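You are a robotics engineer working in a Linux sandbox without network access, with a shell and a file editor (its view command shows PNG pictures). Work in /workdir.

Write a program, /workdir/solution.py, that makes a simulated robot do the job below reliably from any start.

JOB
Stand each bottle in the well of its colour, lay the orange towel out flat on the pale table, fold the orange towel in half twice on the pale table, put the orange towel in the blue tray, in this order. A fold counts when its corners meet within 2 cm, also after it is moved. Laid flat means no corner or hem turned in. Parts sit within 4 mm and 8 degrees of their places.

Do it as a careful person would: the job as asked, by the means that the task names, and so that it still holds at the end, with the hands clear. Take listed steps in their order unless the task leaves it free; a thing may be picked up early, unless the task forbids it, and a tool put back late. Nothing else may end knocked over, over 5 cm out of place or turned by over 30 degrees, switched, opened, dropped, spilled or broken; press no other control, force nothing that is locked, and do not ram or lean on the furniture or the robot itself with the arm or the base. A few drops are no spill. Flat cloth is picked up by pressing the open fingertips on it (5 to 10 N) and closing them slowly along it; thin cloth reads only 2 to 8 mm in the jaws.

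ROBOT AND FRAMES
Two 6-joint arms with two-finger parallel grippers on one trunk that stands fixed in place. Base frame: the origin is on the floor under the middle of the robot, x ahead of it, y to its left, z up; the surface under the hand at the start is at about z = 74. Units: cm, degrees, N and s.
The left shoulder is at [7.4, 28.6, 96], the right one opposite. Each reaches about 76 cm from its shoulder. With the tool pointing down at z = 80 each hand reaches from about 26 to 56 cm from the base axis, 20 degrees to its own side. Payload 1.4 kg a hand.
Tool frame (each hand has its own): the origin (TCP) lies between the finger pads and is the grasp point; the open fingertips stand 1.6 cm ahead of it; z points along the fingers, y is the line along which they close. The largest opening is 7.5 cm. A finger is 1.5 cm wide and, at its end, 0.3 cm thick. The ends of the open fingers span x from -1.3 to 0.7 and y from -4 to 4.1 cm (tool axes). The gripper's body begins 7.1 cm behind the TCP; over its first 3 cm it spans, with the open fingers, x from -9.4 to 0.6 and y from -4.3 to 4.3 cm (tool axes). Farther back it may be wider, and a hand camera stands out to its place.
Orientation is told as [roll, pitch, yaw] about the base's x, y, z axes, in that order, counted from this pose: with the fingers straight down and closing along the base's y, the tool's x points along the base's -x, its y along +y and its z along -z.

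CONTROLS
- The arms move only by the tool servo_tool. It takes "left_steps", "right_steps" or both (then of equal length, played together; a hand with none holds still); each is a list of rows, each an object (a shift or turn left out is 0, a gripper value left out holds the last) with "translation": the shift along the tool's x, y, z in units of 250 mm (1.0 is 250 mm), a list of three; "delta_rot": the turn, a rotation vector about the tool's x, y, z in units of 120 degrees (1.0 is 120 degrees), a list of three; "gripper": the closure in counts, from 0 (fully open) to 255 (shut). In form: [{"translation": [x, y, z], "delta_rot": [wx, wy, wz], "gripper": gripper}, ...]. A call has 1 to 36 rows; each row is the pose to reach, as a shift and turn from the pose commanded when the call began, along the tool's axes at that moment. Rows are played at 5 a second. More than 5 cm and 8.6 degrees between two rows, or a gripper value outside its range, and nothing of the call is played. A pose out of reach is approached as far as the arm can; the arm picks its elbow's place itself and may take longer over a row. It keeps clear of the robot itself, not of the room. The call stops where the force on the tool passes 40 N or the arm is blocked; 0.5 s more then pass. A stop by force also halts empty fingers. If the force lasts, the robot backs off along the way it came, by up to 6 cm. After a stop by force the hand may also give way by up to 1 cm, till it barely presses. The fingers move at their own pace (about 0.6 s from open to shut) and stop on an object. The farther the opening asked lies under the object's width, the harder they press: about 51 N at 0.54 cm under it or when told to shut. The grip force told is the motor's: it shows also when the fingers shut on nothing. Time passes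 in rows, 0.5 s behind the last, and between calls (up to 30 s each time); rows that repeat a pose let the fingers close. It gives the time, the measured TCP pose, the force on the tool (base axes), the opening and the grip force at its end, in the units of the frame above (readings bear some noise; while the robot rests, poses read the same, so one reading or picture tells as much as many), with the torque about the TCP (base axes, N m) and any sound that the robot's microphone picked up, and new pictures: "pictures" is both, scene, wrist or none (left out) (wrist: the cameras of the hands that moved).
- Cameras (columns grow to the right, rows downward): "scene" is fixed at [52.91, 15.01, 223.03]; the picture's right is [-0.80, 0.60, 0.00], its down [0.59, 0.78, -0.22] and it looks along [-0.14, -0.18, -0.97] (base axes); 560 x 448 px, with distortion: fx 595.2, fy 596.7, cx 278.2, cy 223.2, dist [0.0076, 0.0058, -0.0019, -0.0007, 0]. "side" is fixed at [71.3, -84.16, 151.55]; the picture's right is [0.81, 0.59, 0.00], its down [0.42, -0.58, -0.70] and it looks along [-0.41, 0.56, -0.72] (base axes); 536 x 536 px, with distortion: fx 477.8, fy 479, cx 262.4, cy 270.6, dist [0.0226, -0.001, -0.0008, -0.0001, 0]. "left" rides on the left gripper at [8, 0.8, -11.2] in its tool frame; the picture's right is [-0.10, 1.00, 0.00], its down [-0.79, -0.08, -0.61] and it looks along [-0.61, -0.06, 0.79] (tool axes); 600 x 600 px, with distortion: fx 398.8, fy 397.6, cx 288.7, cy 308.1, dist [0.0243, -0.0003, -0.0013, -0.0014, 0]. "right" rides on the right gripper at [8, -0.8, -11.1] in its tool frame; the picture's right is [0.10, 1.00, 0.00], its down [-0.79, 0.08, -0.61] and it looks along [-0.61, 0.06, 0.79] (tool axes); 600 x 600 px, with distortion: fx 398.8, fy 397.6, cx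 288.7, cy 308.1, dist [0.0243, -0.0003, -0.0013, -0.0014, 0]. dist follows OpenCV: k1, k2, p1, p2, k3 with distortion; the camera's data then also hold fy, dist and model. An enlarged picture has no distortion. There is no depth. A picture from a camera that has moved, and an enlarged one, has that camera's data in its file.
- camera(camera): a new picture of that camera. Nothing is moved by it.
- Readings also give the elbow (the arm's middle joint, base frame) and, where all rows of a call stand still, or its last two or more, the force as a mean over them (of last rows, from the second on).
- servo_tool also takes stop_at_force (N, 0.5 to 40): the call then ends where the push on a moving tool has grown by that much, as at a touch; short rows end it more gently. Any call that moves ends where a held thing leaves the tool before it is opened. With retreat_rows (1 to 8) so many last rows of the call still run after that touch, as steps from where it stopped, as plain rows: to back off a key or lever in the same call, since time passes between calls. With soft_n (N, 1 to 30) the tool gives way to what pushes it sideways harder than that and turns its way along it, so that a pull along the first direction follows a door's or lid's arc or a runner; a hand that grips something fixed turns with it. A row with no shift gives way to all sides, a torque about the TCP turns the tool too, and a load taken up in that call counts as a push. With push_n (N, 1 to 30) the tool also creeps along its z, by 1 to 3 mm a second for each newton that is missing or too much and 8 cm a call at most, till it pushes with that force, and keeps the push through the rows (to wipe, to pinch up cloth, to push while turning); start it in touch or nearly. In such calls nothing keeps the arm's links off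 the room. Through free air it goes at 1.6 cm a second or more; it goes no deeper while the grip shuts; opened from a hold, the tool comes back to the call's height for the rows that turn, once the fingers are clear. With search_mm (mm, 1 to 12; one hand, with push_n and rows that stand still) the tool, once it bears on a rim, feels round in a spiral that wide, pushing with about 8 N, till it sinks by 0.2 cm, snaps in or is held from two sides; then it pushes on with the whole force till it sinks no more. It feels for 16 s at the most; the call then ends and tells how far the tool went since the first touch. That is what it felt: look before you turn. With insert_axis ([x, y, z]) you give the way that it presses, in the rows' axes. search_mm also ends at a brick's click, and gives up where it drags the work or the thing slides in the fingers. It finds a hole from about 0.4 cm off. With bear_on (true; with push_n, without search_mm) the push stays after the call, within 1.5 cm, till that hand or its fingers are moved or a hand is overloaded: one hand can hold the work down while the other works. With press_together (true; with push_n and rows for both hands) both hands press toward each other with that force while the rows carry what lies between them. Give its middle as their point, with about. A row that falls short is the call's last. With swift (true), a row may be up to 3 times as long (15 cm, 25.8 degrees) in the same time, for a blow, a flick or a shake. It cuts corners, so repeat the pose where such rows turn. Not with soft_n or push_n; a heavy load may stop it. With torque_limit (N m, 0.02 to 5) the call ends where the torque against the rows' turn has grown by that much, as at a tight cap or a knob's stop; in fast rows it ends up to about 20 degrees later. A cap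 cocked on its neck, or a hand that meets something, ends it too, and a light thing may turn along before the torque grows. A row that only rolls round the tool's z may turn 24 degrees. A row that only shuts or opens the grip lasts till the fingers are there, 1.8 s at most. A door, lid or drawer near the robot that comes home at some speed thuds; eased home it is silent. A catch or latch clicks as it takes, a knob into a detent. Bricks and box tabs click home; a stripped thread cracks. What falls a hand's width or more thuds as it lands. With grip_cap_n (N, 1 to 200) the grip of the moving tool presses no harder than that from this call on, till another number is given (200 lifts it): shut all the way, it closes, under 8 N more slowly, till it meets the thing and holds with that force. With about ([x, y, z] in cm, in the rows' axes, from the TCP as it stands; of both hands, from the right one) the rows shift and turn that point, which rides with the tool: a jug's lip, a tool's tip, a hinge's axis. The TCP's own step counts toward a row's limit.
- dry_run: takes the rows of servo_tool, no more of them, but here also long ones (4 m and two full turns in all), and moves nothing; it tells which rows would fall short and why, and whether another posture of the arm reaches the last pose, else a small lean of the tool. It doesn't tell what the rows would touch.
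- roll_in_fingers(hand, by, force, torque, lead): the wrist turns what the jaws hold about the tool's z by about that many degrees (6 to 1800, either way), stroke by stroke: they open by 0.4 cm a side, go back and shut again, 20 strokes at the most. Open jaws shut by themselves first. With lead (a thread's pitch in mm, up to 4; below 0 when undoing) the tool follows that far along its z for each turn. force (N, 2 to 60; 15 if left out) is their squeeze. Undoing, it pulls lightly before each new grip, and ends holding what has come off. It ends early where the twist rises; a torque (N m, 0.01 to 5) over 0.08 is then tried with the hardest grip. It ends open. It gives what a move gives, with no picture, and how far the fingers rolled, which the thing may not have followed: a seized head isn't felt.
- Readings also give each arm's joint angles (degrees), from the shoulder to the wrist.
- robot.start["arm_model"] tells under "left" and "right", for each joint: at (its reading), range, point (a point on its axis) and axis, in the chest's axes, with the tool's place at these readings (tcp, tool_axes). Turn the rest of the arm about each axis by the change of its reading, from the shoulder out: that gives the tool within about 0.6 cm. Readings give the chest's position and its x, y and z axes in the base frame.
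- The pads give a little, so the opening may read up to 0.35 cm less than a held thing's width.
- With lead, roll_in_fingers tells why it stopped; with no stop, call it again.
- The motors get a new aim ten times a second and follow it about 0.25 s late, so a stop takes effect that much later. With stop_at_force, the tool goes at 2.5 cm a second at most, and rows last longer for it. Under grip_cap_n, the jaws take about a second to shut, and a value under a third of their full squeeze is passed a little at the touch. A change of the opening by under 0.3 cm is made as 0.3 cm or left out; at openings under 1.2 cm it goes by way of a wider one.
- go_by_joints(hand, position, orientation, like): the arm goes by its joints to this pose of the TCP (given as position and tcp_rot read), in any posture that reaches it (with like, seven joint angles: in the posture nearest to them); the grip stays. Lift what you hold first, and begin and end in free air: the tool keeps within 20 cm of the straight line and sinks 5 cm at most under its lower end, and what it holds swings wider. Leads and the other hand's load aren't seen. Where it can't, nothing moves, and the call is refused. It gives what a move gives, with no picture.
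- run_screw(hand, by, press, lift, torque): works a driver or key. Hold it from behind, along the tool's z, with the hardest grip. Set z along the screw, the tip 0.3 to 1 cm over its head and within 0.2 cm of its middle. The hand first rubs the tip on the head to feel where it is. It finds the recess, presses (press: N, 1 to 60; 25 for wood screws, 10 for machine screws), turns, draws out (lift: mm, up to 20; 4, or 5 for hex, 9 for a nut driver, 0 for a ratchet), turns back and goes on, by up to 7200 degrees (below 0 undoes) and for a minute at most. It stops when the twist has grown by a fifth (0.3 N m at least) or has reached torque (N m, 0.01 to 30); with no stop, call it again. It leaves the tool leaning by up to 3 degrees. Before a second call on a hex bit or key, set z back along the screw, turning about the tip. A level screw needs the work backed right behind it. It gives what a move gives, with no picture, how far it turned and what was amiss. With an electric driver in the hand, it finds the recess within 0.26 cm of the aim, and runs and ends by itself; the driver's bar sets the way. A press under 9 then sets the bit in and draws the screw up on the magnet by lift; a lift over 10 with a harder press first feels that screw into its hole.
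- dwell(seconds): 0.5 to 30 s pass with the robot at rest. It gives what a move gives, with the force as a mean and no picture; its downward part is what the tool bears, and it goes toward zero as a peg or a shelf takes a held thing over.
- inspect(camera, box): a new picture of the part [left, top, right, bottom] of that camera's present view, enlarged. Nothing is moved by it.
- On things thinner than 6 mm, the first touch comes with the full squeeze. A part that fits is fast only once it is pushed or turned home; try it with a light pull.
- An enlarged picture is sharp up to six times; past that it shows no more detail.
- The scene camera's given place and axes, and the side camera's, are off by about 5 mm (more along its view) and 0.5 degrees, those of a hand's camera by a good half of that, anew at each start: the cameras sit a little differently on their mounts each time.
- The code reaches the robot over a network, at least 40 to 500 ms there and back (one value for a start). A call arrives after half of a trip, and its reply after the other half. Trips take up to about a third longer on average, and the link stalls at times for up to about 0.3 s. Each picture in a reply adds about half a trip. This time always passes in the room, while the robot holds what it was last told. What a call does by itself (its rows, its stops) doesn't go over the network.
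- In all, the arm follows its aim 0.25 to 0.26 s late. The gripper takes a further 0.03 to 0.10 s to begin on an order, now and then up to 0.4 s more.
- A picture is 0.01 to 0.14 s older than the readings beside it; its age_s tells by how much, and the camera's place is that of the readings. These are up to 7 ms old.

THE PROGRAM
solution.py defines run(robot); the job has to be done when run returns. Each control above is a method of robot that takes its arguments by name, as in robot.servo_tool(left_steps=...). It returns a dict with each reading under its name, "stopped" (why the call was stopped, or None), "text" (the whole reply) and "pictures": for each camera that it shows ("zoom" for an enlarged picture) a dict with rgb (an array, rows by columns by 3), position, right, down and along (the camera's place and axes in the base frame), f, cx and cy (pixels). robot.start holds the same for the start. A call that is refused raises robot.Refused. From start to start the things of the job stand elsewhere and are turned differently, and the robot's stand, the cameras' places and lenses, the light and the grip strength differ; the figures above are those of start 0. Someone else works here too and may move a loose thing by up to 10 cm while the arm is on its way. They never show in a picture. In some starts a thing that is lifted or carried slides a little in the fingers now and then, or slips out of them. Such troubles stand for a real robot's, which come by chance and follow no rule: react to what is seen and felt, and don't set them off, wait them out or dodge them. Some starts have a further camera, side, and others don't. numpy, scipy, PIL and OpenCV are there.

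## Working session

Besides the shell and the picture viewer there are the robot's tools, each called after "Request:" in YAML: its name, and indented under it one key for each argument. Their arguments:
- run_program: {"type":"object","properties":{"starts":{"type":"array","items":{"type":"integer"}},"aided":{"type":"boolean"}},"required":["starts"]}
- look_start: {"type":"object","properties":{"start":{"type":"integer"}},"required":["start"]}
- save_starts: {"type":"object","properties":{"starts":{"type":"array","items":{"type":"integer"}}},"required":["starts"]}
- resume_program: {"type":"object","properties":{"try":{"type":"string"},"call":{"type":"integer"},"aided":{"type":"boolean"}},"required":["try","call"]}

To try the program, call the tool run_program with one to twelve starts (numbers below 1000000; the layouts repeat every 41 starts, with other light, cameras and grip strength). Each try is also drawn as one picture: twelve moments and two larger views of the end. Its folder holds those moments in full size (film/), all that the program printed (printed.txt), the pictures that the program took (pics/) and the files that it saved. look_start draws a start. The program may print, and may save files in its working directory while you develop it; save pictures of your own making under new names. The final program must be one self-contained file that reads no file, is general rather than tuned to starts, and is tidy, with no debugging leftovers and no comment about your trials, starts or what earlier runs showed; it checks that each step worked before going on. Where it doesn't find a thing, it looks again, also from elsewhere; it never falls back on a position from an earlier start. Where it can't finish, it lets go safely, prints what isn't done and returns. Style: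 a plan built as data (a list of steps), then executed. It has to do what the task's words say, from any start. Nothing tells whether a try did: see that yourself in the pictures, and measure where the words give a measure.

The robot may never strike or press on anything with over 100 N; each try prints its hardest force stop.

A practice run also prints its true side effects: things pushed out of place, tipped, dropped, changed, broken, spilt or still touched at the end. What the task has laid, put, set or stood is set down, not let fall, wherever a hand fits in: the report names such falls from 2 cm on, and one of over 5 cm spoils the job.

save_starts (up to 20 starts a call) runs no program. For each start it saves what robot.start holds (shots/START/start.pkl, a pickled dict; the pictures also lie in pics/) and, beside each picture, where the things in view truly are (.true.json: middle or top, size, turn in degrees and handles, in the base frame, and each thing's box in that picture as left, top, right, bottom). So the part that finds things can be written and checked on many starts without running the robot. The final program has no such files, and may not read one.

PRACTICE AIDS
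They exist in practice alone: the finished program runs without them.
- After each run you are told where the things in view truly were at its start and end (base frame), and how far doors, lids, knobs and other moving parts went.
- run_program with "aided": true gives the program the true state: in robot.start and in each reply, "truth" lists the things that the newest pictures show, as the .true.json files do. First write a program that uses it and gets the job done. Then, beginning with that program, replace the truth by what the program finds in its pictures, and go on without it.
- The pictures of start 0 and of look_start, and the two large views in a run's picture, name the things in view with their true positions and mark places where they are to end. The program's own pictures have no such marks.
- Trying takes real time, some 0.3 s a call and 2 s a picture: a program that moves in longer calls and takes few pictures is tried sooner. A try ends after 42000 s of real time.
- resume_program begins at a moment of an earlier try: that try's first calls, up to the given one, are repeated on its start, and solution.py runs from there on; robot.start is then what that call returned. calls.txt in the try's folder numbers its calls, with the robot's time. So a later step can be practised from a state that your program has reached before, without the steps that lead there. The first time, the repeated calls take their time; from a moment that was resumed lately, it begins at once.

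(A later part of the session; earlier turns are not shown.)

```bash
cd /workdir && wc -l src/*.py && cat src/p9_job.py && cat src/tt.py && cat src/tb.py && cat src/dbg.py && cat dev/build.py
```

```text
    63 src/dbg.py
    22 src/e1.py
    22 src/e2.py
    26 src/e3.py
    74 src/lib0.py
   105 src/old_p6.py
   513 src/p1_base.py
   185 src/p2_reach.py
   149 src/p3_calibrate.py
   289 src/p4_see.py
   323 src/p5_bottles.py
   102 src/p6_towel_see.py
   189 src/p7_cloth.py
   588 src/p8_towel.py
    75 src/p9_job.py
    13 src/res.py
    57 src/t1.py
    14 src/t10.py
    11 src/t11.py
    23 src/t12.py
    29 src/t13.py
     5 src/t14.py
     9 src/t15.py
    19 src/t16.py
     7 src/t17.py
     5 src/t18.py
     5 src/t19.py
    27 src/t2.py
    30 src/t20.py
    26 src/t21.py
    42 src/t22.py
    40 src/t23.py
    38 src/t24.py
    21 src/t25.py
    19 src/t26.py
    19 src/t27.py
    22 src/t28.py
     5 src/t29.py
    40 src/t3.py
    42 src/t4.py
    40 src/t5.py
    35 src/t6.py
    37 src/t7.py
    19 src/t8.py
    15 src/t9.py
     6 src/tb.py
    29 src/tcommon.py
    30 src/tfold.py
    11 src/tt.py
  3515 total
# ---------------------------------------------------------------- the job

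# act makes one attempt and looks at its outcome, done judges that outcome, recover makes ready for
# another attempt after a mishap, and needs is the step whose outcome this one builds on.
Step = namedtuple("Step", "name act done recover attempts needs")


def recover_bottles(rig, room):
    if not holds_bottle(rig, room):
        room.held = None
        rig.set_jaws(HANDS, 3.9, grip_cap_n=200)
    survey_bench(rig, room)
    if room.held:
        park_bottle(rig, room)


def recover_towel(rig, room):
    """Lay down whatever cloth the hands still hold, and look at it afresh."""
    hands = holding(rig)
    if hands:
        lane, arms = plan_lane(room.obstacles())[1], rig.arms
        tips = np.array([arms[hand].tip for hand in hands])
        for hand in set(HANDS) - set(hands):
            rig.set_jaws([hand], 5.0)
            raise_hands(rig, room.obstacles(), [hand])
        drop = tips[:, 2].max() - TABLE_Z - 3.5
        with contextlib.suppress(Trouble):
            if drop > 20 and len(hands) == 1:
                make_way(rig, opposite(hands[0]), room.obstacles())
            way = placed(lane, [30, 0, 0]) - tips.mean(0) if drop > 20 else 0
            carry(rig, [({hand: Pose(at_height(tip + way * along, tip[2] - drop * down), arms[hand].aim.R)
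                          for hand, tip in zip(hands, tips)}, 40) for along, down in ((0.7, 0.3), (1, 1))],
                  room.obstacles(but=["tray"]), speed=12)
    rig.set_jaws(HANDS, 5.0)
    survey_towel(rig, room)


def bottle_steps(room):
    return [Step(f"stand the {colour} bottle in its well", partial(seat_bottle, colour=colour),
                 partial(Room.seated, colour=colour), recover_bottles, 6, None)
            for colour in bottle_order(room)]


def towel_steps():
    steps = [Step("make room for the towel", make_room, lambda room: spare_room(room) > 3.6,
                  recover_towel, 2, None)]
    needs = None
    for name, act, done, attempts in [
            ("lay the towel out flat", flatten_towel, lies_flat, 5),
            ("fold the towel in half", halve_towel, is_halved, 2),
            ("turn the halved towel", turn_towel, is_turned, 2),
            ("fold the towel in half again", partial(fold_towel, fold=SECOND_FOLD), is_quartered, 2),
            ("put the towel in the tray", put_in_tray, is_stowed, 2)]:
        needs = Step(name, act, done, recover_towel, attempts, needs)
        steps.append(needs)
    return steps + [Step("put the tray back", lambda rig, room: push_tray(rig, room, -room.tray_shift),
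                         lambda room: abs(room.tray_shift) < 2, recover_towel, 3, None)]


def carry_out(rig, room, step, tries):
    """Attempt a step until it is done, making good the steps that it builds on if need be."""
    while not step.done(room):
        if tries[step.name] >= step.attempts or step.needs and not carry_out(rig, room, step.needs, tries):
            return False
        tries[step.name] += 1
        dbg("STEP", step.name, tries[step.name])  #dbg
        for action in (step.act, step.recover, step.recover, step.recover):
            try:
                action(rig, room)
                break
            except Trouble as trouble:
                print(f"{step.name}: {trouble}")
                dbg("TROUBLE", trouble)  #dbg
    return True

PICS=True
def run(robot):
    _take_truth(robot.start);rig=Rig(robot);room=Room();tries=Counter()
    calibrate(rig);save_cal(rig)
    survey_bench(rig,room);survey_towel(rig,room)
    steps=towel_steps()
    if round(robot.start['right_position'][0]*100)%2:
        steps=steps[:4]+[steps[4]._replace(act=partial(lay_double,**Z2),attempts=1)]
    for s in steps:
        if not carry_out(rig,room,s._replace(needs=None,attempts=1) if s.needs else s,tries) and s is not steps[0]: break
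    print(list(tries.values()))
def run(robot):
    _take_truth(robot.start);rig=Rig(robot);room=Room()
    calibrate(rig);save_cal(rig)
    survey_bench(rig,room)
    for step in bottle_steps(room): carry_out(rig,room,step._replace(attempts=3))
    survey_bench(rig,room);print([room.seated(c) for c in COLOURS])

# ---- development only
import pickle, traceback, sys, time
np.set_printoptions(precision=2, suppress=True, linewidth=220)
_LOG = open('log.txt', 'w', buffering=1)
_S = dict(n=0, t=0, truth={}, views=0, last=None)
def _f(x): return round(float(x), 2) if isinstance(x, (float, np.floating)) else x
def dbg(*a): print('[%d %.0fs]' % (_S['n'], _S['t']), *map(_f, a), file=_LOG)
def dbg_move(rig, hand, goal, reply, options):
    arm = rig.arms[hand]
    dbg('   mv', hand[0], 'tip', arm.tip, 'err', arm.read.p - goal.p, norm(turn_vector(goal.R.T @ arm.read.R)), 'F', arm.force, 'w', arm.opening, options or '', reply['stopped'] or '',
        [l for l in reply['text'].split('\n') if not l.startswith(('left_', 'right_', 'chest', 'time', 'left joints', 'right joints', 'stopped in'))] or '')
def dbg_view(rig, view, name):
    _S['views'] += 1
    view.id = _S['n']
    with open('views.pkl', 'ab') as f:
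        pickle.dump(dict(n=_S['n'], name=name, jpg=cv2.imencode('.jpg', view.rgb, [1, 97, cv2.IMWRITE_JPEG_SAMPLING_FACTOR, cv2.IMWRITE_JPEG_SAMPLING_FACTOR_444])[1], K=view.K, pose=tuple(view.pose), balance=view.balance, truth=dict(_S['truth']),
                         tools={h: tuple(a.pose) for h, a in rig.arms.items()}, openings={h: a.opening for h, a in rig.arms.items()}), f)
def dbg_img(name, rgb): cv2.imwrite('d%03d_%s.jpg' % (_S['n'], name), np.ascontiguousarray(rgb[..., ::-1]))
def truth(name): return _S['truth'].get(name)
def _take_truth(reply):
    for t in reply.get('truth') or []: _S['truth'][t['name']] = t
_call = Rig.call
def _logged(self, control, **k):
    _S['n'] += 1
    reply = _call(self, control, **k)
    _S['t'] = reply.get('time', _S['t']); _S['last'] = reply
    _take_truth(reply)
    return reply
Rig.call = _logged
def save_cal(rig):
    pickle.dump(dict(errors={h: a.errors for h, a in rig.arms.items()}, scene=tuple(rig.scene.pose), balance=rig.balance), open('cal.pkl', 'wb'))
def dbg_bottle(view, mask, pose, room):
    im = view.rgb.copy(); im[morph(mask, cv2.MORPH_GRADIENT, 1) & mask] = (0, 255, 255)
    cv2.polylines(im, [cv2.convexHull(np.round(view.pixel(placed(pose, BOTTLE))).astype(np.int32))], True, (255, 0, 255), 1)
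    for w in WELLS: cv2.polylines(im, [np.round(np.clip(view.pixel(placed(room.holder.pose, w + circle(2.125))), -9000, 9000)).astype(np.int32)], True, (0, 0, 0), 1)
    dbg_img('b', im)

def _true_towel():
    t = truth('orange towel')
    if not t: return ''
    c = np.array(t['own_corners'])
    return ('TRUE', c.ravel(), 'top', t['top_z'], 'open', t['lies_open'], 'gaps03,12,01,23', np.array([norm((c[a] - c[b])[:2]) for a, b in ((0, 3), (1, 2), (0, 1), (2, 3))]))
def dbg_towel(room):
    s = fit_sheet(room.towel)
    dbg('TOWEL area', area_within(room.towel.points), 'at', s.pose.p[:2], bearing(s.pose.R[:, 0]), 'sides', s.sides, 'ragged', s.ragged, 'flaws', [round(c.flaw, 1).item() for c in find_corners(room.towel)])
    dbg('     ', *_true_towel())
PICS = False
def dbg_side(rig, r=24):
    if not PICS or _S.get('side') is False: return
    try:
        if 'side' not in _S: _S['side'] = rig.call('camera', camera='side')['pictures']['side']
        p = np.mean([rig.arms[h].tip for h in holding(rig) or HANDS], axis=0); p[2] = (p[2] + 74) / 2
        v = View.of(_S['side']); px = v.pixel(p + circle(r)); c = px.mean(0); s = max(np.ptp(px, axis=0).max() / 2, 45)
        c = np.clip(c, s, np.array(v.rgb.shape[1::-1]) - s)
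        dbg_img('side', rig.call('inspect', camera='side', box=[int(c[0] - s), int(c[1] - s), int(c[0] + s), int(c[1] + s)])['pictures']['zoom']['rgb'])
        dbg('     ', *_true_towel())
    except Trouble: _S['side'] = False
def dbg_hold(rig, side=False):
    if not PICS: return
    for h in holding(rig): rig.hand_view(h)
    if side: dbg_side(rig, 18)
    else: dbg('     ', *_true_towel())
import sys,glob,re
src=''.join(open(f).read() for f in sorted(glob.glob('/workdir/src/p[0-9]*.py')))
if sys.argv[1:]==['final']:
    src=''.join(l for l in src.splitlines(True) if not l.rstrip().endswith('#dbg')).rstrip()+'\n'
else:
    open('/workdir/dev/sol.py','w').write(src+'\nimport sys\ndef dbg(*a):\n    if VERBOSE: print(*a)\nVERBOSE=False\ndef dbg_img(*a): pass\ndef dbg_view(*a): pass\ndef dbg_move(*a): pass\nPICS=False\ndbg_hold=dbg_side=dbg_towel=dbg_move\ndef truth(n): return None\ndef save_cal(r): pass\nnp.set_printoptions(precision=2,suppress=True,linewidth=200)\n')
    src+=open('/workdir/src/dbg.py').read()
    for t in sys.argv[1:]: src+=open(f'/workdir/src/{t}.py').read()
compile(src,'solution.py','exec')
open('/workdir/solution.py','w').write(src);print(len(src.splitlines()),'lines')
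```

```bash
cd /workdir && cat src/p8_towel.py
```

```text
# ---------------------------------------------------------------- laying the towel flat

WORK_AREA = Grid((17, -62), (70, 16), 4)
HIGH_REACH = 73.8

# How corners are pinched: how far from the near edge, and how far the jaws are turned and tilted.
# Two layers are taken nearly square to the edge, or the outer one would go slack between the hands.
Grip = namedtuple("Grip", "layers depth splay tilt")
SINGLE, DOUBLE = Grip(1, 3.5, SPLAY, 1.5), Grip(2, 4.6, 12.0, 7.0)


def survey_tray(rig, room):
    for _ in range(3):
        view = rig.look(TABLE.corners())
        with contextlib.suppress(Trouble):
            room.tray = find_tray(view, behind_arms(rig, view.table_points()))
            break
    return view


def survey_towel(rig, room, height=LAYER):
    """With the arms out of the way, find the tray and the towel's outline."""
    raise_hands(rig, room.obstacles())
    clear_view(rig, WORK_AREA.points(), room.obstacles())
    hidden = partial(behind_arms, rig)
    rough = find_towel(survey_tray(rig, room), hidden).points[::8]
    room.towel = find_towel(rig.look(np.vstack([rough + way for way in circle(3, count=8)])),
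                            hidden, height)
    dbg_towel(room)  #dbg


def plan_lane(obstacles):
    """The room beside the flat towel where it fits best, and the frame of its near edge there."""
    x, y, facing = combinations((23, 25, 27), np.arange(-24, 3, 0.5), range(-16, 17, 4))
    x += abs(facing) / 5
    hems = at_height(combinations(np.linspace(-3, 48, 35), TOWEL_WIDTH * np.r_[-0.5, 0.5]).T, 0)
    points = at_height(np.c_[x, y], BOARD_Z)[:, None] + hems @ turn_by(-facing[:, None] * UP)
    gap = np.min([box_distance(box, at_height(points, box.pose.p[2])).min(1) for box in obstacles], 0)
    best = np.argmin(np.maximum(6 - gap, 0) ** 2 + 99 * (gap < -0.4) + ((x - 23) / 2) ** 2
                     + ((y + 5) / 8) ** 2 + (facing / 8) ** 2)
    return gap[best], frame([x[best], y[best], TABLE_Z], facing[best])


def push_tray(rig, room, by):
    """Push the tray's outer wall: from within to move it aside, and from without to bring it back."""
    before, obstacles = room.tray.p, room.obstacles(but=["tray"])
    wall = -TRAY_SIZE[1] / 2 + 0.2 + 0.9 * np.sign(by)
    tips = placed(room.tray, [[0, wall + 2 * np.sign(by), 2], [0, wall - by, 2]])
    yaw, lean = combinations(bearing(room.tray.R[:, 1]) - np.r_[0, 180], range(-24, 25, 8))[..., None]
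    ways = tip_pose(tips, attitude(yaw + [0, 0], lean))
    cost = (lean[:, 0] / 10) ** 2 + awkwardness(rig, "right", ways, obstacles, 7.0).max(1)
    cost += awkwardness(rig, "right", aloft(chosen(ways, np.s_[:, 0])), obstacles, 7.0)
    dbg("push tray", by, cost.min(), yaw[cost.argmin()], lean[cost.argmin()])  #dbg
    if np.isinf(cost.min()):
        raise Trouble("the tray's wall is out of reach")
    start, end = (chosen(ways, (cost.argmin(), k)) for k in (0, 1))
    hover(rig, {"right": start}, room.obstacles(), 7.0)
    rig.go("right", start, stop_at_force=12)
    room.tray_shift += by
    rig.move({"right": [end, shifted(end, unit(start.p - end.p))]}, speed=5)
    rig.move({"right": [shifted(rig.arms["right"].aim, 4 * UP)]})
    survey_towel(rig, room)
    dbg("tray moved", (before - room.tray.p) @ room.tray.R)  #dbg
    room.tray_shift += np.clip((before - room.tray.p) @ room.tray.R[:, 1] / by - 1, -1, 0.3) * by


def spare_room(room, by=0.0):
    """The room beside the flat towel if the tray is moved aside by so much."""
    tray = slab(shifted(room.tray, -by * room.tray.R[:, 1]), TRAY_SIZE, 0.5)
    return plan_lane(room.obstacles(but=["tray"]) + [tray])[0]


def make_room(rig, room):
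    """Move the tray aside as far as the towel needs, over bare table only."""
    need = next((by for by in (3, 4.5, 6, 7.5, 9) if spare_room(room, by) > 4.3), 10)
    beyond = TRAY_SIZE[1] / 2 + np.arange(3.0, need + 2)
    rows = placed(room.tray, at_height(combinations(-beyond, range(-17, 18))[::-1].T, 0))
    clear_view(rig, rows, room.obstacles())
    view = rig.look(rows)
    taken = (sample(wooden(view), view.pixel(rows)) < 0.5) & view.shows(rows, 2) & ~behind_arms(rig, rows)
    blocked = beyond[taken.reshape(len(beyond), -1).mean(1) > 0.15] - TRAY_SIZE[1] / 2
    dbg("make room", need, taken.reshape(len(beyond), -1).mean(1))  #dbg
    by = np.min(blocked - 1.5, initial=need)
    if by < 1:
        raise Trouble("there is no bare table beside the tray")
    push_tray(rig, room, by)


def confirm_towel(rig, room, hand, point):
    """Make sure, by the camera of a hovering hand, that the towel still lies as it did at this point."""
    view, loop = rig.hand_view(hand), room.towel.points
    inward = unit(np.cross(UP, np.roll(loop, -8, 0) - np.roll(loop, 8, 0)))
    near = norm((loop - point)[:, :2]) < 9
    bare = wooden(view) & (tint(view)[..., 0] < 0.24)
    cloth = coloured(view, "orange") & (view.rgb[..., 0] > 110)
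    for depth, wrong in ((2.5, bare), (-2.5, cloth)):
        probes = np.array([at_height(loop + depth * inward, z)[near] for z in (TABLE_Z, point[2])])
        seen = view.shows(probes).all(0)
        dbg("confirm", hand, depth, seen.sum(), np.sum(sample(wrong, view.pixel(probes)).min(0) > 0.5))  #dbg
        if np.sum(sample(wrong, view.pixel(probes)).min(0) > 0.5) > 0.3 * seen.sum() + 3:
            raise Trouble("the towel is not where it was")


def take_edge(rig, room, corners, grip, goal, splay):
    """Pinch up the corners of the towel's near edge, to lay them down at the frame goal.

    Gives the hands' yaws to the edge, and where each holds the cloth, counted from its corner.
    """
    line, height = edge_between(*corners), grip.layers * LAYER
    corners, pinches, then = dict(zip(HANDS, corners)), {}, {}
    for hand, side in HANDS.items():
        anchor = corners[hand] + line.R @ [grip.depth, -2.7 * side, height]
        pinches[hand] = Pinch(anchor, bearing(line.R[:, 0]) - side * grip.splay, 5.8, grip.tilt)
        end = Pose(placed(goal, local(line, anchor) + 3 * UP),
                   goal.R @ turn("z", side * (splay + grip.splay)))
        then[hand] = joined(end, inverted(Pose(anchor, line.R)))
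    cost, poses = plan_pinches(rig, pinches, room.obstacles(), 6, then)
    dbg("take edge", cost, {h: (yaw_of(p.R).round(), p.R[:, 2]) for h, p in poses.items()})  #dbg
    if np.isinf(cost):
        raise Trouble("the towel's corners are out of reach")
    hover(rig, poses, room.obstacles(), 5.8)
    for hand in HANDS:
        confirm_towel(rig, room, hand, corners[hand] + (height + 0.8) * UP)
    pinned = pinch_cloth(rig, pinches, poses)
    dbg_hold(rig)  #dbg
    return ({hand: yaw_to_cloth(pinches[hand], poses[hand]) for hand in HANDS},
            {hand: (pinned[hand] - corners[hand]) @ line.R for hand in HANDS})


def corner_pairs(outline):
    """Pairs of a left and a right corner, the likeliest ends of a near, short edge first."""
    pairs = []
    for left, right in itertools.permutations(find_corners(outline), 2):
        line, apart = edge_between(left.point, right.point), norm(left.point - right.point)
        facing = abs(bearing(line.R[:, 0]))
        if facing < 100 and 9 < apart < 36:
            cloth = local(line, outline.points)[:, 0]
            doubt = (np.sqrt(min(left.flaw, 16)) + np.sqrt(min(right.flaw, 16))
                     + max(facing - 30, 0) / 10 + line.p[0] / 4 + min(-cloth.min(), cloth.max()) / 3
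                     + abs(apart - TOWEL_WIDTH) / (4 if apart < TOWEL_WIDTH else 2))
            pairs.append((doubt, left, right))
    return [pair[1:] for pair in sorted(pairs, key=lambda pair: pair[0])]


def open_edge(outline):
    """The left and right end of a short edge that lies open toward the robot, if there is one."""
    if area_within(outline.points) < 0.5 * TOWEL_LENGTH * TOWEL_WIDTH:
        return None
    for left, right in corner_pairs(outline):
        facing = bearing(left.point - right.point) - 90
        if (abs(norm(left.point - right.point) - TOWEL_WIDTH + 0.8) < 1.8 and abs(facing) < 45
                and all(corner.flaw < 6 and abs(wrapped(bearing(corner.inward) - facing + 45 * side)) < 20
                        for corner, side in ((left, 1), (right, -1)))):
            return left.point, right.point
    return None


def tip_pinches(outline, tip, depth):
    """Pinches at a tip of the towel, and beside it in case it lies against something."""
    for steps in (0, 10, -10, 20, -20):
        loop = np.roll(outline.points, -norm(outline.points - tip).argmin() - steps, 0)
        inward = unit(np.cross(UP, loop[10] - loop[-10]))
        yield Pinch(loop[0] + depth * inward + 1.4 * UP, bearing(inward), 6.2, 8.0 if depth < 6.2 else 3.0)


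def take_tip(rig, room, lane, hands, tips, depth=4.3):
    """Pinch up the first of these tips that is in reach; gives the hand's yaw to it, the tip and the pinch."""
    for hand, tip in itertools.product(hands, tips):
        later = Pose(placed(lane, [15, 12 * HANDS[hand], 10]), lane.R @ turn("z", -18 * HANDS[hand]))
        for pinch in tip_pinches(room.towel, tip, depth + 0.5 * (room.misses % 3)):
            then = {hand: joined(later, inverted(frame(pinch.anchor, pinch.inward)))}
            cost, poses = plan_pinches(rig, {hand: pinch}, room.obstacles(), 12, then)
            dbg("tip", hand, pinch.anchor, round(pinch.inward), cost)  #dbg
            if np.isfinite(cost):
                hover(rig, poses, room.obstacles(), pinch.opening)
                room.misses += 1
                pinch_cloth(rig, {hand: pinch}, poses)
                room.misses = 0
                return {hand: yaw_to_cloth(pinch, poses[hand])}, tip, pinch
    raise Trouble("no tip of the towel is in reach")


def add_right_hand(rig, room, lane, yaws, showings, within):
    """Add the right hand at a tip that the left one lays out; gives the taut span, or else 0.

    Each of the showings tells the spots near which that tip should lie by then.
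    """
    for spots in showings:
        rig.set_jaws(["right"], 5.0)
        raise_hands(rig, room.obstacles(), ["right"])
        clear_view(rig, spots.mean(0) + circle(12), room.obstacles(), ["right"])
        try:
            room.towel = find_towel(rig.look_around(spots.mean(0), within + 12), partial(behind_arms, rig))
            dbg_side(rig)  #dbg
            rated = [(norm(spots - corner.point).min(), corner) for corner in find_corners(room.towel)]
            rated.sort(key=lambda pair: pair[0] * within / 30 + np.sqrt(min(pair[1].flaw, 25)))
            tips = [corner.point for off, corner in rated[:3] if off < within]
            yaws.update(take_tip(rig, room, lane, ["right"], tips)[0])
        except Trouble:
            dbg("added hand:", sys.exc_info()[1])  #dbg
            check_hold(rig, ["left"])
        else:
            return stretch(rig, room, lane, yaws)
    return 0


def stretch(rig, room, lane, yaws):
    """Lift the towel and draw it taut between the hands; gives the span for that."""
    over, slack = partial(station, yaws, lane, 12), max(0.85 * hand_span(rig), 17)
    carry(rig, [over(24, slack, -SPLAY, 60), over(42, slack, -10, 60)], room.obstacles())
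    carry(rig, [over(42, 52, -35, 60)], room.obstacles(), stop_at_force=7)
    dbg("span", slack, hand_span(rig) - 0.7)  #dbg
    dbg_side(rig, 32)  #dbg
    return hand_span(rig) - 0.7


def show_neighbour(rig, room, lane, yaws, pinch, tip, neighbour):
    """Pull the held tip away, so that the corner next to it comes out of the folds."""
    aslant = turn_by(50 * heading(pinch.inward - 90)) @ attitude(pinch.inward + yaws["left"])
    way = heading(bearing(tip - neighbour) - 33)
    for draw in (21, 25):
        spot = np.clip(neighbour + draw * way + 17 * UP, [27, -30, 0], [58, lane.p[1] + 16, 99])
        carry(rig, [({"left": Pose(spot, aslant)}, 30)], room.obstacles(), speed=12)
        yield neighbour + np.arange(draw - 8)[:, None] * way


def trail(rig, room, lane, yaws, height):
    """Hang the towel from one hand and lay it away; gives the spot where its lowest corner may land."""
    hand, obstacles = next(iter(yaws)), room.obstacles()
    other = opposite(hand)
    rig.set_jaws([other], 5.0)
    raise_hands(rig, obstacles, [other])
    approach(rig, {other: forward(other, RESTING[other][hand == "right"])}, obstacles)
    for speed, rest, ahead, aside, rise in ((16, 4, 3, -3, 54), (7, 0, 13, 0, 44), (14, 0, 38, 9, height)):
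        carry(rig, [station({hand: yaws[hand]}, lane, ahead, rise, 2 * aside, 0, 60)], obstacles,
              speed=speed, rest=rest)
    return placed(lane, [[5, -3, 0]])


def show_crown(rig, room, lane, yaws, span):
    """Held by its diagonal, the towel lets two corners hang: drag these out over the table."""
    line = joined(Pose(placed(lane, [32, 13, 0]), lane.R @ turn("z", 15)), frame([0, -span / 2, 0], 0))
    stations = [station(yaws, line, ahead, height, span, -45, 60)
                for ahead, height in ((-26, 32), (-25, 21), (-13, 14), (0, 9), (6, 9))]
    carry(rig, stations[:4], room.obstacles(), speed=10)
    yield placed(line, [[-21, span / 2 - 14, 0]])
    carry(rig, [({"left": stations[4][0]["left"]}, 60)], room.obstacles(), speed=10)
    yield placed(line, [[-17, span / 2 - 12, 0]])


def trail_out(rig, room, lane, yaws, _span):
    """Lay the towel in a strand from one hand, so that one of its corners lies nearest the robot."""
    trail(rig, room, lane, yaws, 5)
    let_go(rig, dict.fromkeys(holding(rig), lane.R[:, 0]), room.obstacles())


def shake_out(rig, room, lane, yaws, span):
    """Lay the hanging towel away from the robot, so that its free end lies open.

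    That end has to touch down slowly and at a flat angle, or its hem gets tucked under.
    """
    for speed, rest, places in ((12, 4, [(1.5, 45.5)]), (6, 0, [(3, 44.5), (18, 37.5)]),
                                (15, 0, [(26, 28), (33, 17), (37, 5)])):
        carry(rig, [station(yaws, lane, *place, span, 0, 60) for place in places], room.obstacles(),
              speed=speed, rest=rest)
    let_go(rig, dict.fromkeys(yaws, -lane.R[:, 0]), room.obstacles())


def hand_span(rig):
    return norm(rig.arms["left"].tip - rig.arms["right"].tip)


def taut_span(width, holds, grip):
    return width + holds["left"][1] - holds["right"][1] + 0.3 + 0.03 * grip.splay


def lift_edge(rig, room, lane, corners):
    """Lift the towel by the corners of its near edge; gives the hands' yaws and span."""
    yaws, holds = take_edge(rig, room, corners, SINGLE, lane, -SPLAY)
    over, span = partial(station, yaws, edge_between(*corners)), taut_span(TOWEL_WIDTH, holds, SINGLE)
    carry(rig, [over(4, 9, span, -SPLAY, 30), over(8, 28, span, -SPLAY / 2, 45)], room.obstacles(), speed=16)
    return yaws, span


def glance(rig, near, height):
    """The outline of what lies beyond the frame near, while the hands hold the towel."""
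    view = rig.look(placed(near, rectangle(46, TOWEL_WIDTH + 10) + [29, 0, 0]))
    return find_towel(view, partial(behind_arms, rig), height)


def draw_out(rig, room, lane, yaws, span):
    """Set the hanging towel's free end down far away, and draw the rest back to the robot."""
< truncated lines 293-295 >
...ide * span / 2, 0]) - shoulder(hand))[:2]) < HIGH_REACH
        for hand, side in HANDS.items()))
    carry(rig, [over(26, 47, span, 0, 60), over(reach, 45.5, span, 0, 60)], obstacles, speed=16, rest=4)
    carry(rig, [over(reach - back, height, span, 0, 60) for back, height in ((0, 43.3), (3, 41.3), (7, 38.5))],
          obstacles, speed=6)
    carry(rig, [over(reach - 19, 27, span, -10, 45), over(max(reach - 30, 11), 16, span, -20, 30),
                over(6.5, 7, span, -SPLAY, 20), over(0.5, 1.6, span, -SPLAY, 15)],
          obstacles + [PLATE_BERTH._replace(rounding=3.8)], speed=11)
    dbg_hold(rig)  #dbg
    let_go(rig, {hand: -lane.R @ heading(-side * SPLAY) for hand, side in HANDS.items()},
           obstacles, (0.7, 1.8))


def take_tips(rig, room, lane, last):
    """Take the crumpled towel by two tips, at best the ends of a short edge; gives the yaws and span.

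    last tells how the towel was laid down before.
    """
    pairs, rim = corner_pairs(room.towel), list(room.towel.points[::30])
    tips = [left.point for left, _ in pairs] + [corner.point for corner in find_corners(room.towel)]
    if last is trail_out:
        tips.sort(key=lambda tip: norm(tip - lane.p))
    # With both fingertips on the cloth, a pinch takes the top layer alone and so undoes folds.
    unfolding = last == "folded"
    yaws, tip, pinch = take_tip(rig, room, lane, HANDS, tips + rim, 7.2 if unfolding else 4.3)
    neighbours = [right.point for left, right in pairs if np.array_equal(left.point, tip)]
    if "right" in yaws or unfolding or last is shake_out:
        return yaws, 0
    if last is trail_out or not neighbours:
        span = add_right_hand(rig, room, lane, yaws, 2 * [trail(rig, room, lane, yaws, 14)], 24)
    else:
        span = add_right_hand(rig, room, lane, yaws,
                              show_neighbour(rig, room, lane, yaws, pinch, tip, neighbours[0]), 10)
    if span > 36:
        span = add_right_hand(rig, room, lane, yaws, show_crown(rig, room, lane, yaws, span), 14)
    return yaws, span


def flatten_towel(rig, room):
    """Hanging free opens one end of the towel, so it is laid out one way and then the other."""
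    lane, edge = plan_lane(room.obstacles())[1], open_edge(room.towel)
    last, room.laid = room.laid, None
    if edge and last != "folded":
        yaws, span = lift_edge(rig, room, lane, edge)
        lay_out = draw_out if last is shake_out else shake_out
    else:
        yaws, span = take_tips(rig, room, lane, last)
        lay_out = shake_out if 20.5 < span < 31.5 else trail_out
    lay_out(rig, room, lane, yaws, span)
    room.laid = lay_out
    dbg("LAID", lay_out.__name__)  #dbg
    survey_towel(rig, room)


def lies_flat(room):
    sharp = [corner for corner in find_corners(room.towel) if corner.flaw < 8]
    return len(sharp) == 4 and has_size(room, WHOLE_WIDTH, WHOLE_LENGTH, 1.2)


# ---------------------------------------------------------------- folding and putting away

WHOLE_LENGTH, WHOLE_WIDTH = (43.5, 46.2), (27.8, 31.6)
HALF_LENGTH, HALF_WIDTH = (20.2, 23.8), (12.5, 16.5)

# The hands rise from the near edge and fall to 2 cm short of their goal, through places (ahead,
# height, share of the splay). There the crease should lie at depths from the far edge. The goal is
# the mirror image of the hold, less short at the left and right end, and aside to the left.
Fold = namedtuple("Fold", "grip rise fall depths short aside gain")
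# Lifting the whole towel's edge high draws its far end into reach. Its upper half is laid a little
# to the left, since the second fold will need less cloth for the inner layer than for the outer.
FIRST_FOLD = Fold(SINGLE, [(5, 6, -1), (6, 27, -0.4), (12, 17, 0)],
                  [(-7, 14.5, 0.3), (-2.7, 10, 0.7), (0, 3.3, 1)], (23.15, 22.85), (1.7, 1.0), 1.0, 1.8)
SECOND_FOLD = Fold(DOUBLE, [(6, 6, -1), (10, 8.5, -0.4)],
                   [(-8, 10.5, 0), (-3, 8.5, 0.6), (0, 4.5, 1)], (15.5, 15.5), (0.3, 0.0), 0.0, 0.0)


def plan_slide(rig, obstacles, now, goal, spots):
    """The cost and the hands' ways for sliding the towel by two spots on it."""
    twist = wrapped(bearing(goal.R[:, 0]) - bearing(now.R[:, 0]))
    yaw, lean, later = combinations(range(-180, 180, 15), *[range(-30, 31, 15)] * 2)[..., None]
    shares = np.linspace(0, 1, 7)
    frames = Pose(now.p + np.minimum(2 * shares[:, None], 1) * (goal.p - now.p),
                  turn("z", shares * twist) @ now.R)
    R = attitude(yaw + shares * twist, lean + shares * (later - lean))
    ways = {hand: tip_pose(frames.p + frames.R @ at_height(spot, 2 * LAYER), R)
            for hand, spot in zip(HANDS, spots)}
    return best_pair(ways, {
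        hand: (np.hypot(lean, later)[:, 0] / 30) ** 2
        + awkwardness(rig, hand, way, obstacles, 6.0).max(1)
        + awkwardness(rig, hand, aloft(chosen(way, np.s_[:, 0])), obstacles, 6.0)
        for hand, way in ways.items()})


def slide_towel(rig, room, now, twists, places, holds):
    """Press open fingers on the towel and slide it, with the first of these choices that will do."""
    obstacles = room.obstacles()
    lane = plan_lane(obstacles)[1]
    for twist, ahead, spots in itertools.product(twists, places, holds):
        goal = Pose(placed(lane, [ahead, 0, 0]), lane.R @ turn("z", twist))
        cost, ways = plan_slide(rig, obstacles, now, goal, spots)
        dbg("slide", spots, twist, cost, {h: (yaw_of(w.R)[[0, -1]], w.R[[0, -1], 2, 0]) for h, w in ways.items()})  #dbg
        if np.isfinite(cost):
            break
    else:
        raise Trouble("the towel cannot be slid from where it lies")
    hover(rig, {hand: chosen(way, 0) for hand, way in ways.items()}, obstacles, 6.0)
    rig.travel({hand: [chosen(way, 0)] for hand, way in ways.items()}, speed=8, loaded=True)
    rig.travel({hand: [chosen(way, k) for k in (0, 0, 0, *range(len(way.p)))]
                for hand, way in ways.items()}, speed=5, push_n=2)
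    rig.move({hand: [shifted(arm.aim, 2.5 * UP)] for hand, arm in rig.arms.items()})


def turn_towel(rig, room):
    """Slide the halved towel round, so that its hems lie to the right."""
    sheet = fit_sheet(room.towel)
    facing = bearing(sheet.pose.R[:, 0]) - 90 * (sheet.sides[0] < sheet.sides[1])
    slide_towel(rig, room, frame(sheet.pose.p, facing), (-92, -80), (18.5, 15.5),
                [((-7.5, aside), (7.5, -aside)) for aside in (10.5, 7.5)])
    survey_towel(rig, room, 2 * LAYER)


def take_middle(rig, room, end):
    """Pinch up both ends of the flat towel's middle line; gives the hands' yaws and that line.

    The jaws close a little askew, which sets the far half off to the left: the second fold will
    need less cloth for its inner layer than for its outer one.
    """
    sheet = fit_sheet(room.towel)
    if norm((placed(sheet.pose, [0, 12.6, 0]) - shoulder("left"))[:2]) > 50:
        slide_towel(rig, room, sheet.pose, [0], [16], [((-back, 10.5), (-back, -10.5)) for back in (13, 9)])
        survey_towel(rig, room)
    corners, opening = fit_sheet(room.towel).corners, OPENING
    ends = corners[[3, 2]] + 22.6 * unit(corners[:2] - corners[[3, 2]])
    line, width = edge_between(*ends), norm(ends[0] - ends[1])
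    way = bearing(line.R[:, 0]) - SKEW
    pinches = {hand: Pinch(placed(line, [0, side * (width / 2 - 2), LAYER]) + opening / 2 * heading(way),
                           way, opening, 0, 0) for hand, side in HANDS.items()}
    cost, poses = plan_pinches(rig, pinches, room.obstacles(), 0.5,
                               dict.fromkeys(HANDS, joined(end, inverted(line))))
    dbg("take middle", cost, line.p, {h: (yaw_of(p.R).round(), p.R[:, 2]) for h, p in poses.items()})  #dbg
    if np.isinf(cost):
        raise Trouble("the towel's middle is out of reach")
    hover(rig, poses, room.obstacles(), opening)
    for hand, point in zip(HANDS, ends):
        confirm_towel(rig, room, hand, point + 1.4 * UP)
        descend(rig, hand, shifted(poses[hand], UP), 0.15)
    pinned = pinch_cloth(rig, pinches, {hand: shifted(arm.aim, -UP) for hand, arm in rig.arms.items()}, True)
    dbg("pinned", {h: local(line, p) for h, p in pinned.items()}); dbg_hold(rig, True)  #dbg
    return {hand: yaw_to_cloth(pinches[hand], poses[hand]) for hand in HANDS}, line


OPENING, SKEW, LEAN = 5.0, 11.0, 56


def halve_towel(rig, room):
    """Lift the towel by its middle till the halves hang together, and draw them back to the robot.

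    The hands lean so far that the bend under them makes up for the bend at the table.
    """
    obstacles = room.obstacles()
    lane = plan_lane(obstacles)[1]
    yaws, line = take_middle(rig, room, Pose(placed(lane, [10, 0, 2]), lane.R @ turn("y", -30)))
    over, span, room.laid = partial(station, yaws), hand_span(rig) + 0.4, "folded"
    carry(rig, [over(line, 0, 12, span, 0, 20), over(line, 0, 23.5, span, 0, 30, 20),
                over(lane, 39, 23, span, 0, 30, LEAN)], obstacles, 9, speed=12, rest=4)
    dbg_side(rig)  #dbg
    for speed, path in ((6, [(37, 21.8, LEAN), (24, 15.3, LEAN)]), (12, [(16, 7, 40), (10, 2, 25)])):
        carry(rig, [over(lane, ahead, height, span, 0, 30, lean) for ahead, height, lean in path],
              obstacles, 9, speed=speed)
        dbg_side(rig)  #dbg
    let_go(rig, dict.fromkeys(HANDS, -lane.R[:, 0]), obstacles)
    survey_towel(rig, room, 2 * LAYER)


def fold_towel(rig, room, fold):
    """Lay the near edge on the far one."""
    sheet, obstacles, grip = fit_sheet(room.towel), room.obstacles(), fold.grip
    near, width = edge_between(*sheet.corners[:2]), max(sheet.sides[0], sheet.sides[2] - 0.5)
    yaws, holds = take_edge(rig, room, sheet.corners[:2], grip,
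                            Pose(placed(near, [22, 0, 0]), near.R), grip.splay)
    over, span, thick = partial(station, yaws), taut_span(width, holds, grip), grip.layers * LAYER

    def ending(short):
        return edge_between(*(
            placed(far, holds[hand] * [-1, 1, 0] + [-by, fold.aside + side * width / 2, 0])
            for (hand, side), by in zip(HANDS.items(), short)))

    def arc(line, path):
        return [over(line, ahead, height, span, share * grip.splay, 25) for ahead, height, share in path]

    carry(rig, arc(near, fold.rise), obstacles, speed=12)
    far = find_far_edge(glance(rig, near, thick), near, sheet.sides[2] + 0.3)
    dbg("far edge", local(near, far.p), bearing(far.R[:, 0]) - bearing(near.R[:, 0]), holds)  #dbg
    dbg_side(rig)  #dbg
    carry(rig, arc(ending(np.add(fold.short, 2)), fold.fall), obstacles, speed=10)
    # The crease rolls on by half of the way that the hands go.
    behind = find_crease(glance(rig, near, 2 * thick), far, width, fold.depths)
    end = ending(fold.short - np.clip(fold.gain * behind, -2, 3))
    carry(rig, [over(end, 0, 0.8 + 2 * thick, min(span, hand_span(rig)), grip.splay, 25)],
          obstacles, speed=5)
    dbg_hold(rig)  #dbg
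    let_go(rig, {hand: far.R @ heading(side * grip.splay) for hand, side in HANDS.items()},
           obstacles, (2.2, 3.3))
    room.packet_facing = 0.0
    survey_towel(rig, room, 2 * thick)


def has_size(room, across, ahead, ragged=2.4):
    """Whether the towel is a neat rectangle whose sides are within these bounds."""
    sheet = fit_sheet(room.towel)
    least, most = np.transpose(2 * [across, ahead])
    return sheet.ragged < ragged and np.all((least < sheet.sides) & (sheet.sides < most))


def is_turned(room):
    return has_size(room, HALF_LENGTH, WHOLE_WIDTH)


def is_halved(room):
    return has_size(room, WHOLE_WIDTH, HALF_LENGTH) or is_turned(room)


def is_quartered(room):
    return has_size(room, HALF_LENGTH, HALF_WIDTH) or has_size(room, HALF_WIDTH, HALF_LENGTH)


def is_stowed(room):
    inside = np.all(abs(local(room.tray, room.towel.points))[:, :2] < TRAY_SIZE[:2] / 2)
    return inside and is_quartered(room)


def tray_walls(tray):
    length, width, height = TRAY_SIZE
    return [slab(shifted(tray, tray.R @ [x * length / 2, y * width / 2, 0]),
                 np.array([abs(y) * length, abs(x) * width, height]) + 0.2)
            for x, y in ((1, 0), (-1, 0), (0, 1), (0, -1))]


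def take_spine(rig, room, spine):
    """Nip the folded towel's second crease like a book's spine; gives the hand's yaw to it.

    A deeper bite would take in more of the upper half than of the lower, and drag it askew.
    """
    hand, obstacles, widths = "right", room.obstacles(), np.r_[np.arange(6.5, 1.2, -0.5), 0]
    pinch = Pinch(placed(spine, [2.0, -0.5, 5.8]), bearing(spine.R[:, 0]), widths[0], 56.0)
    later = Pose(spine.p + [0, -15, 5], turn("yz", [pinch.tilt, 60]))
    cost, poses = plan_pinches(rig, {hand: pinch}, obstacles, 4, {hand: joined(later, inverted(spine))})
    dbg("spine", cost, yaw_of(poses[hand].R), poses[hand].R[:, 2])  #dbg
    if np.isinf(cost):
        raise Trouble("the folded towel is out of reach")
    hover(rig, poses, obstacles, pinch.opening)
    confirm_towel(rig, room, hand, spine.p + 3.5 * UP)
    descend(rig, hand, poses[hand], 0.2)
    aim = rig.arms[hand].aim
    rig.move({hand: [closed_to(pinch, aim, max(width, 1)) for width in widths]}, opening=widths)
    check_hold(rig, [hand])
    dbg_hold(rig)  #dbg
    return yaw_to_cloth(pinch, aim)


def put_in_tray(rig, room):
    """Tow the folded towel over the tray's rim by its spine: hanging free would fan out its corners."""
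    corners = fit_sheet(room.towel).corners
    spine = max((edge_between(corners[k - 1], corners[k]) for k in range(4)),
                key=lambda edge: edge.R[:, 0] @ heading(room.packet_facing))
    yaw = take_spine(rig, room, spine)
    middle = Pose(placed(spine, [7.3, 0, 0]), spine.R)

    def towed(line, ahead, height, tilt):
        R = line.R @ attitude(yaw, 0, -np.sign(yaw) * tilt)
        return {"right": Pose(placed(line, [ahead - 5.8, -0.5, height]), R)}, 12

    for _ in range(3):
        tray = room.tray
        goal = frame(tray.p, 90 + 0.65 * bearing(tray.R[:, 0]))
        way, twist = placed(goal, [25, 0, 0]) - middle.p, turn_vector(goal.R @ middle.R.T)
        # The towel is pulled as early in its turn as can be, and pushed as late.
        frames = [Pose(middle.p + np.minimum(share * way, share ** 2 * way),
                       turn_by(share * twist) @ middle.R) for share in np.linspace(0, 1, 5)]
        room.packet_facing, middle = 60, frames[-1]
        carry(rig, [towed(line, 0, 2.6, 20) for line in frames], room.obstacles(), speed=5)
        survey_tray(rig, room)
        if norm(room.tray.p - tray.p) < 2:
            break
    obstacles, room.packet_facing = room.obstacles(but=["tray"]) + tray_walls(room.tray), 90
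    carry(rig, [towed(goal, *place) for place in ((21.3, 9, 10), (15, 9.5, 6), (9, 8.5, 6))],
          obstacles, speed=7)
    dbg_side(rig, 18)  #dbg
    carry(rig, [towed(goal, *place) for place in ((3.5, 6.5, 6), (0, 2.6, 10))], obstacles, speed=7)
    dbg_side(rig, 18)  #dbg
    rig.set_jaws(["right"], [1.5, 2.5, 3.5, 4.5])
    survey_towel(rig, room, 4 * LAYER)
```

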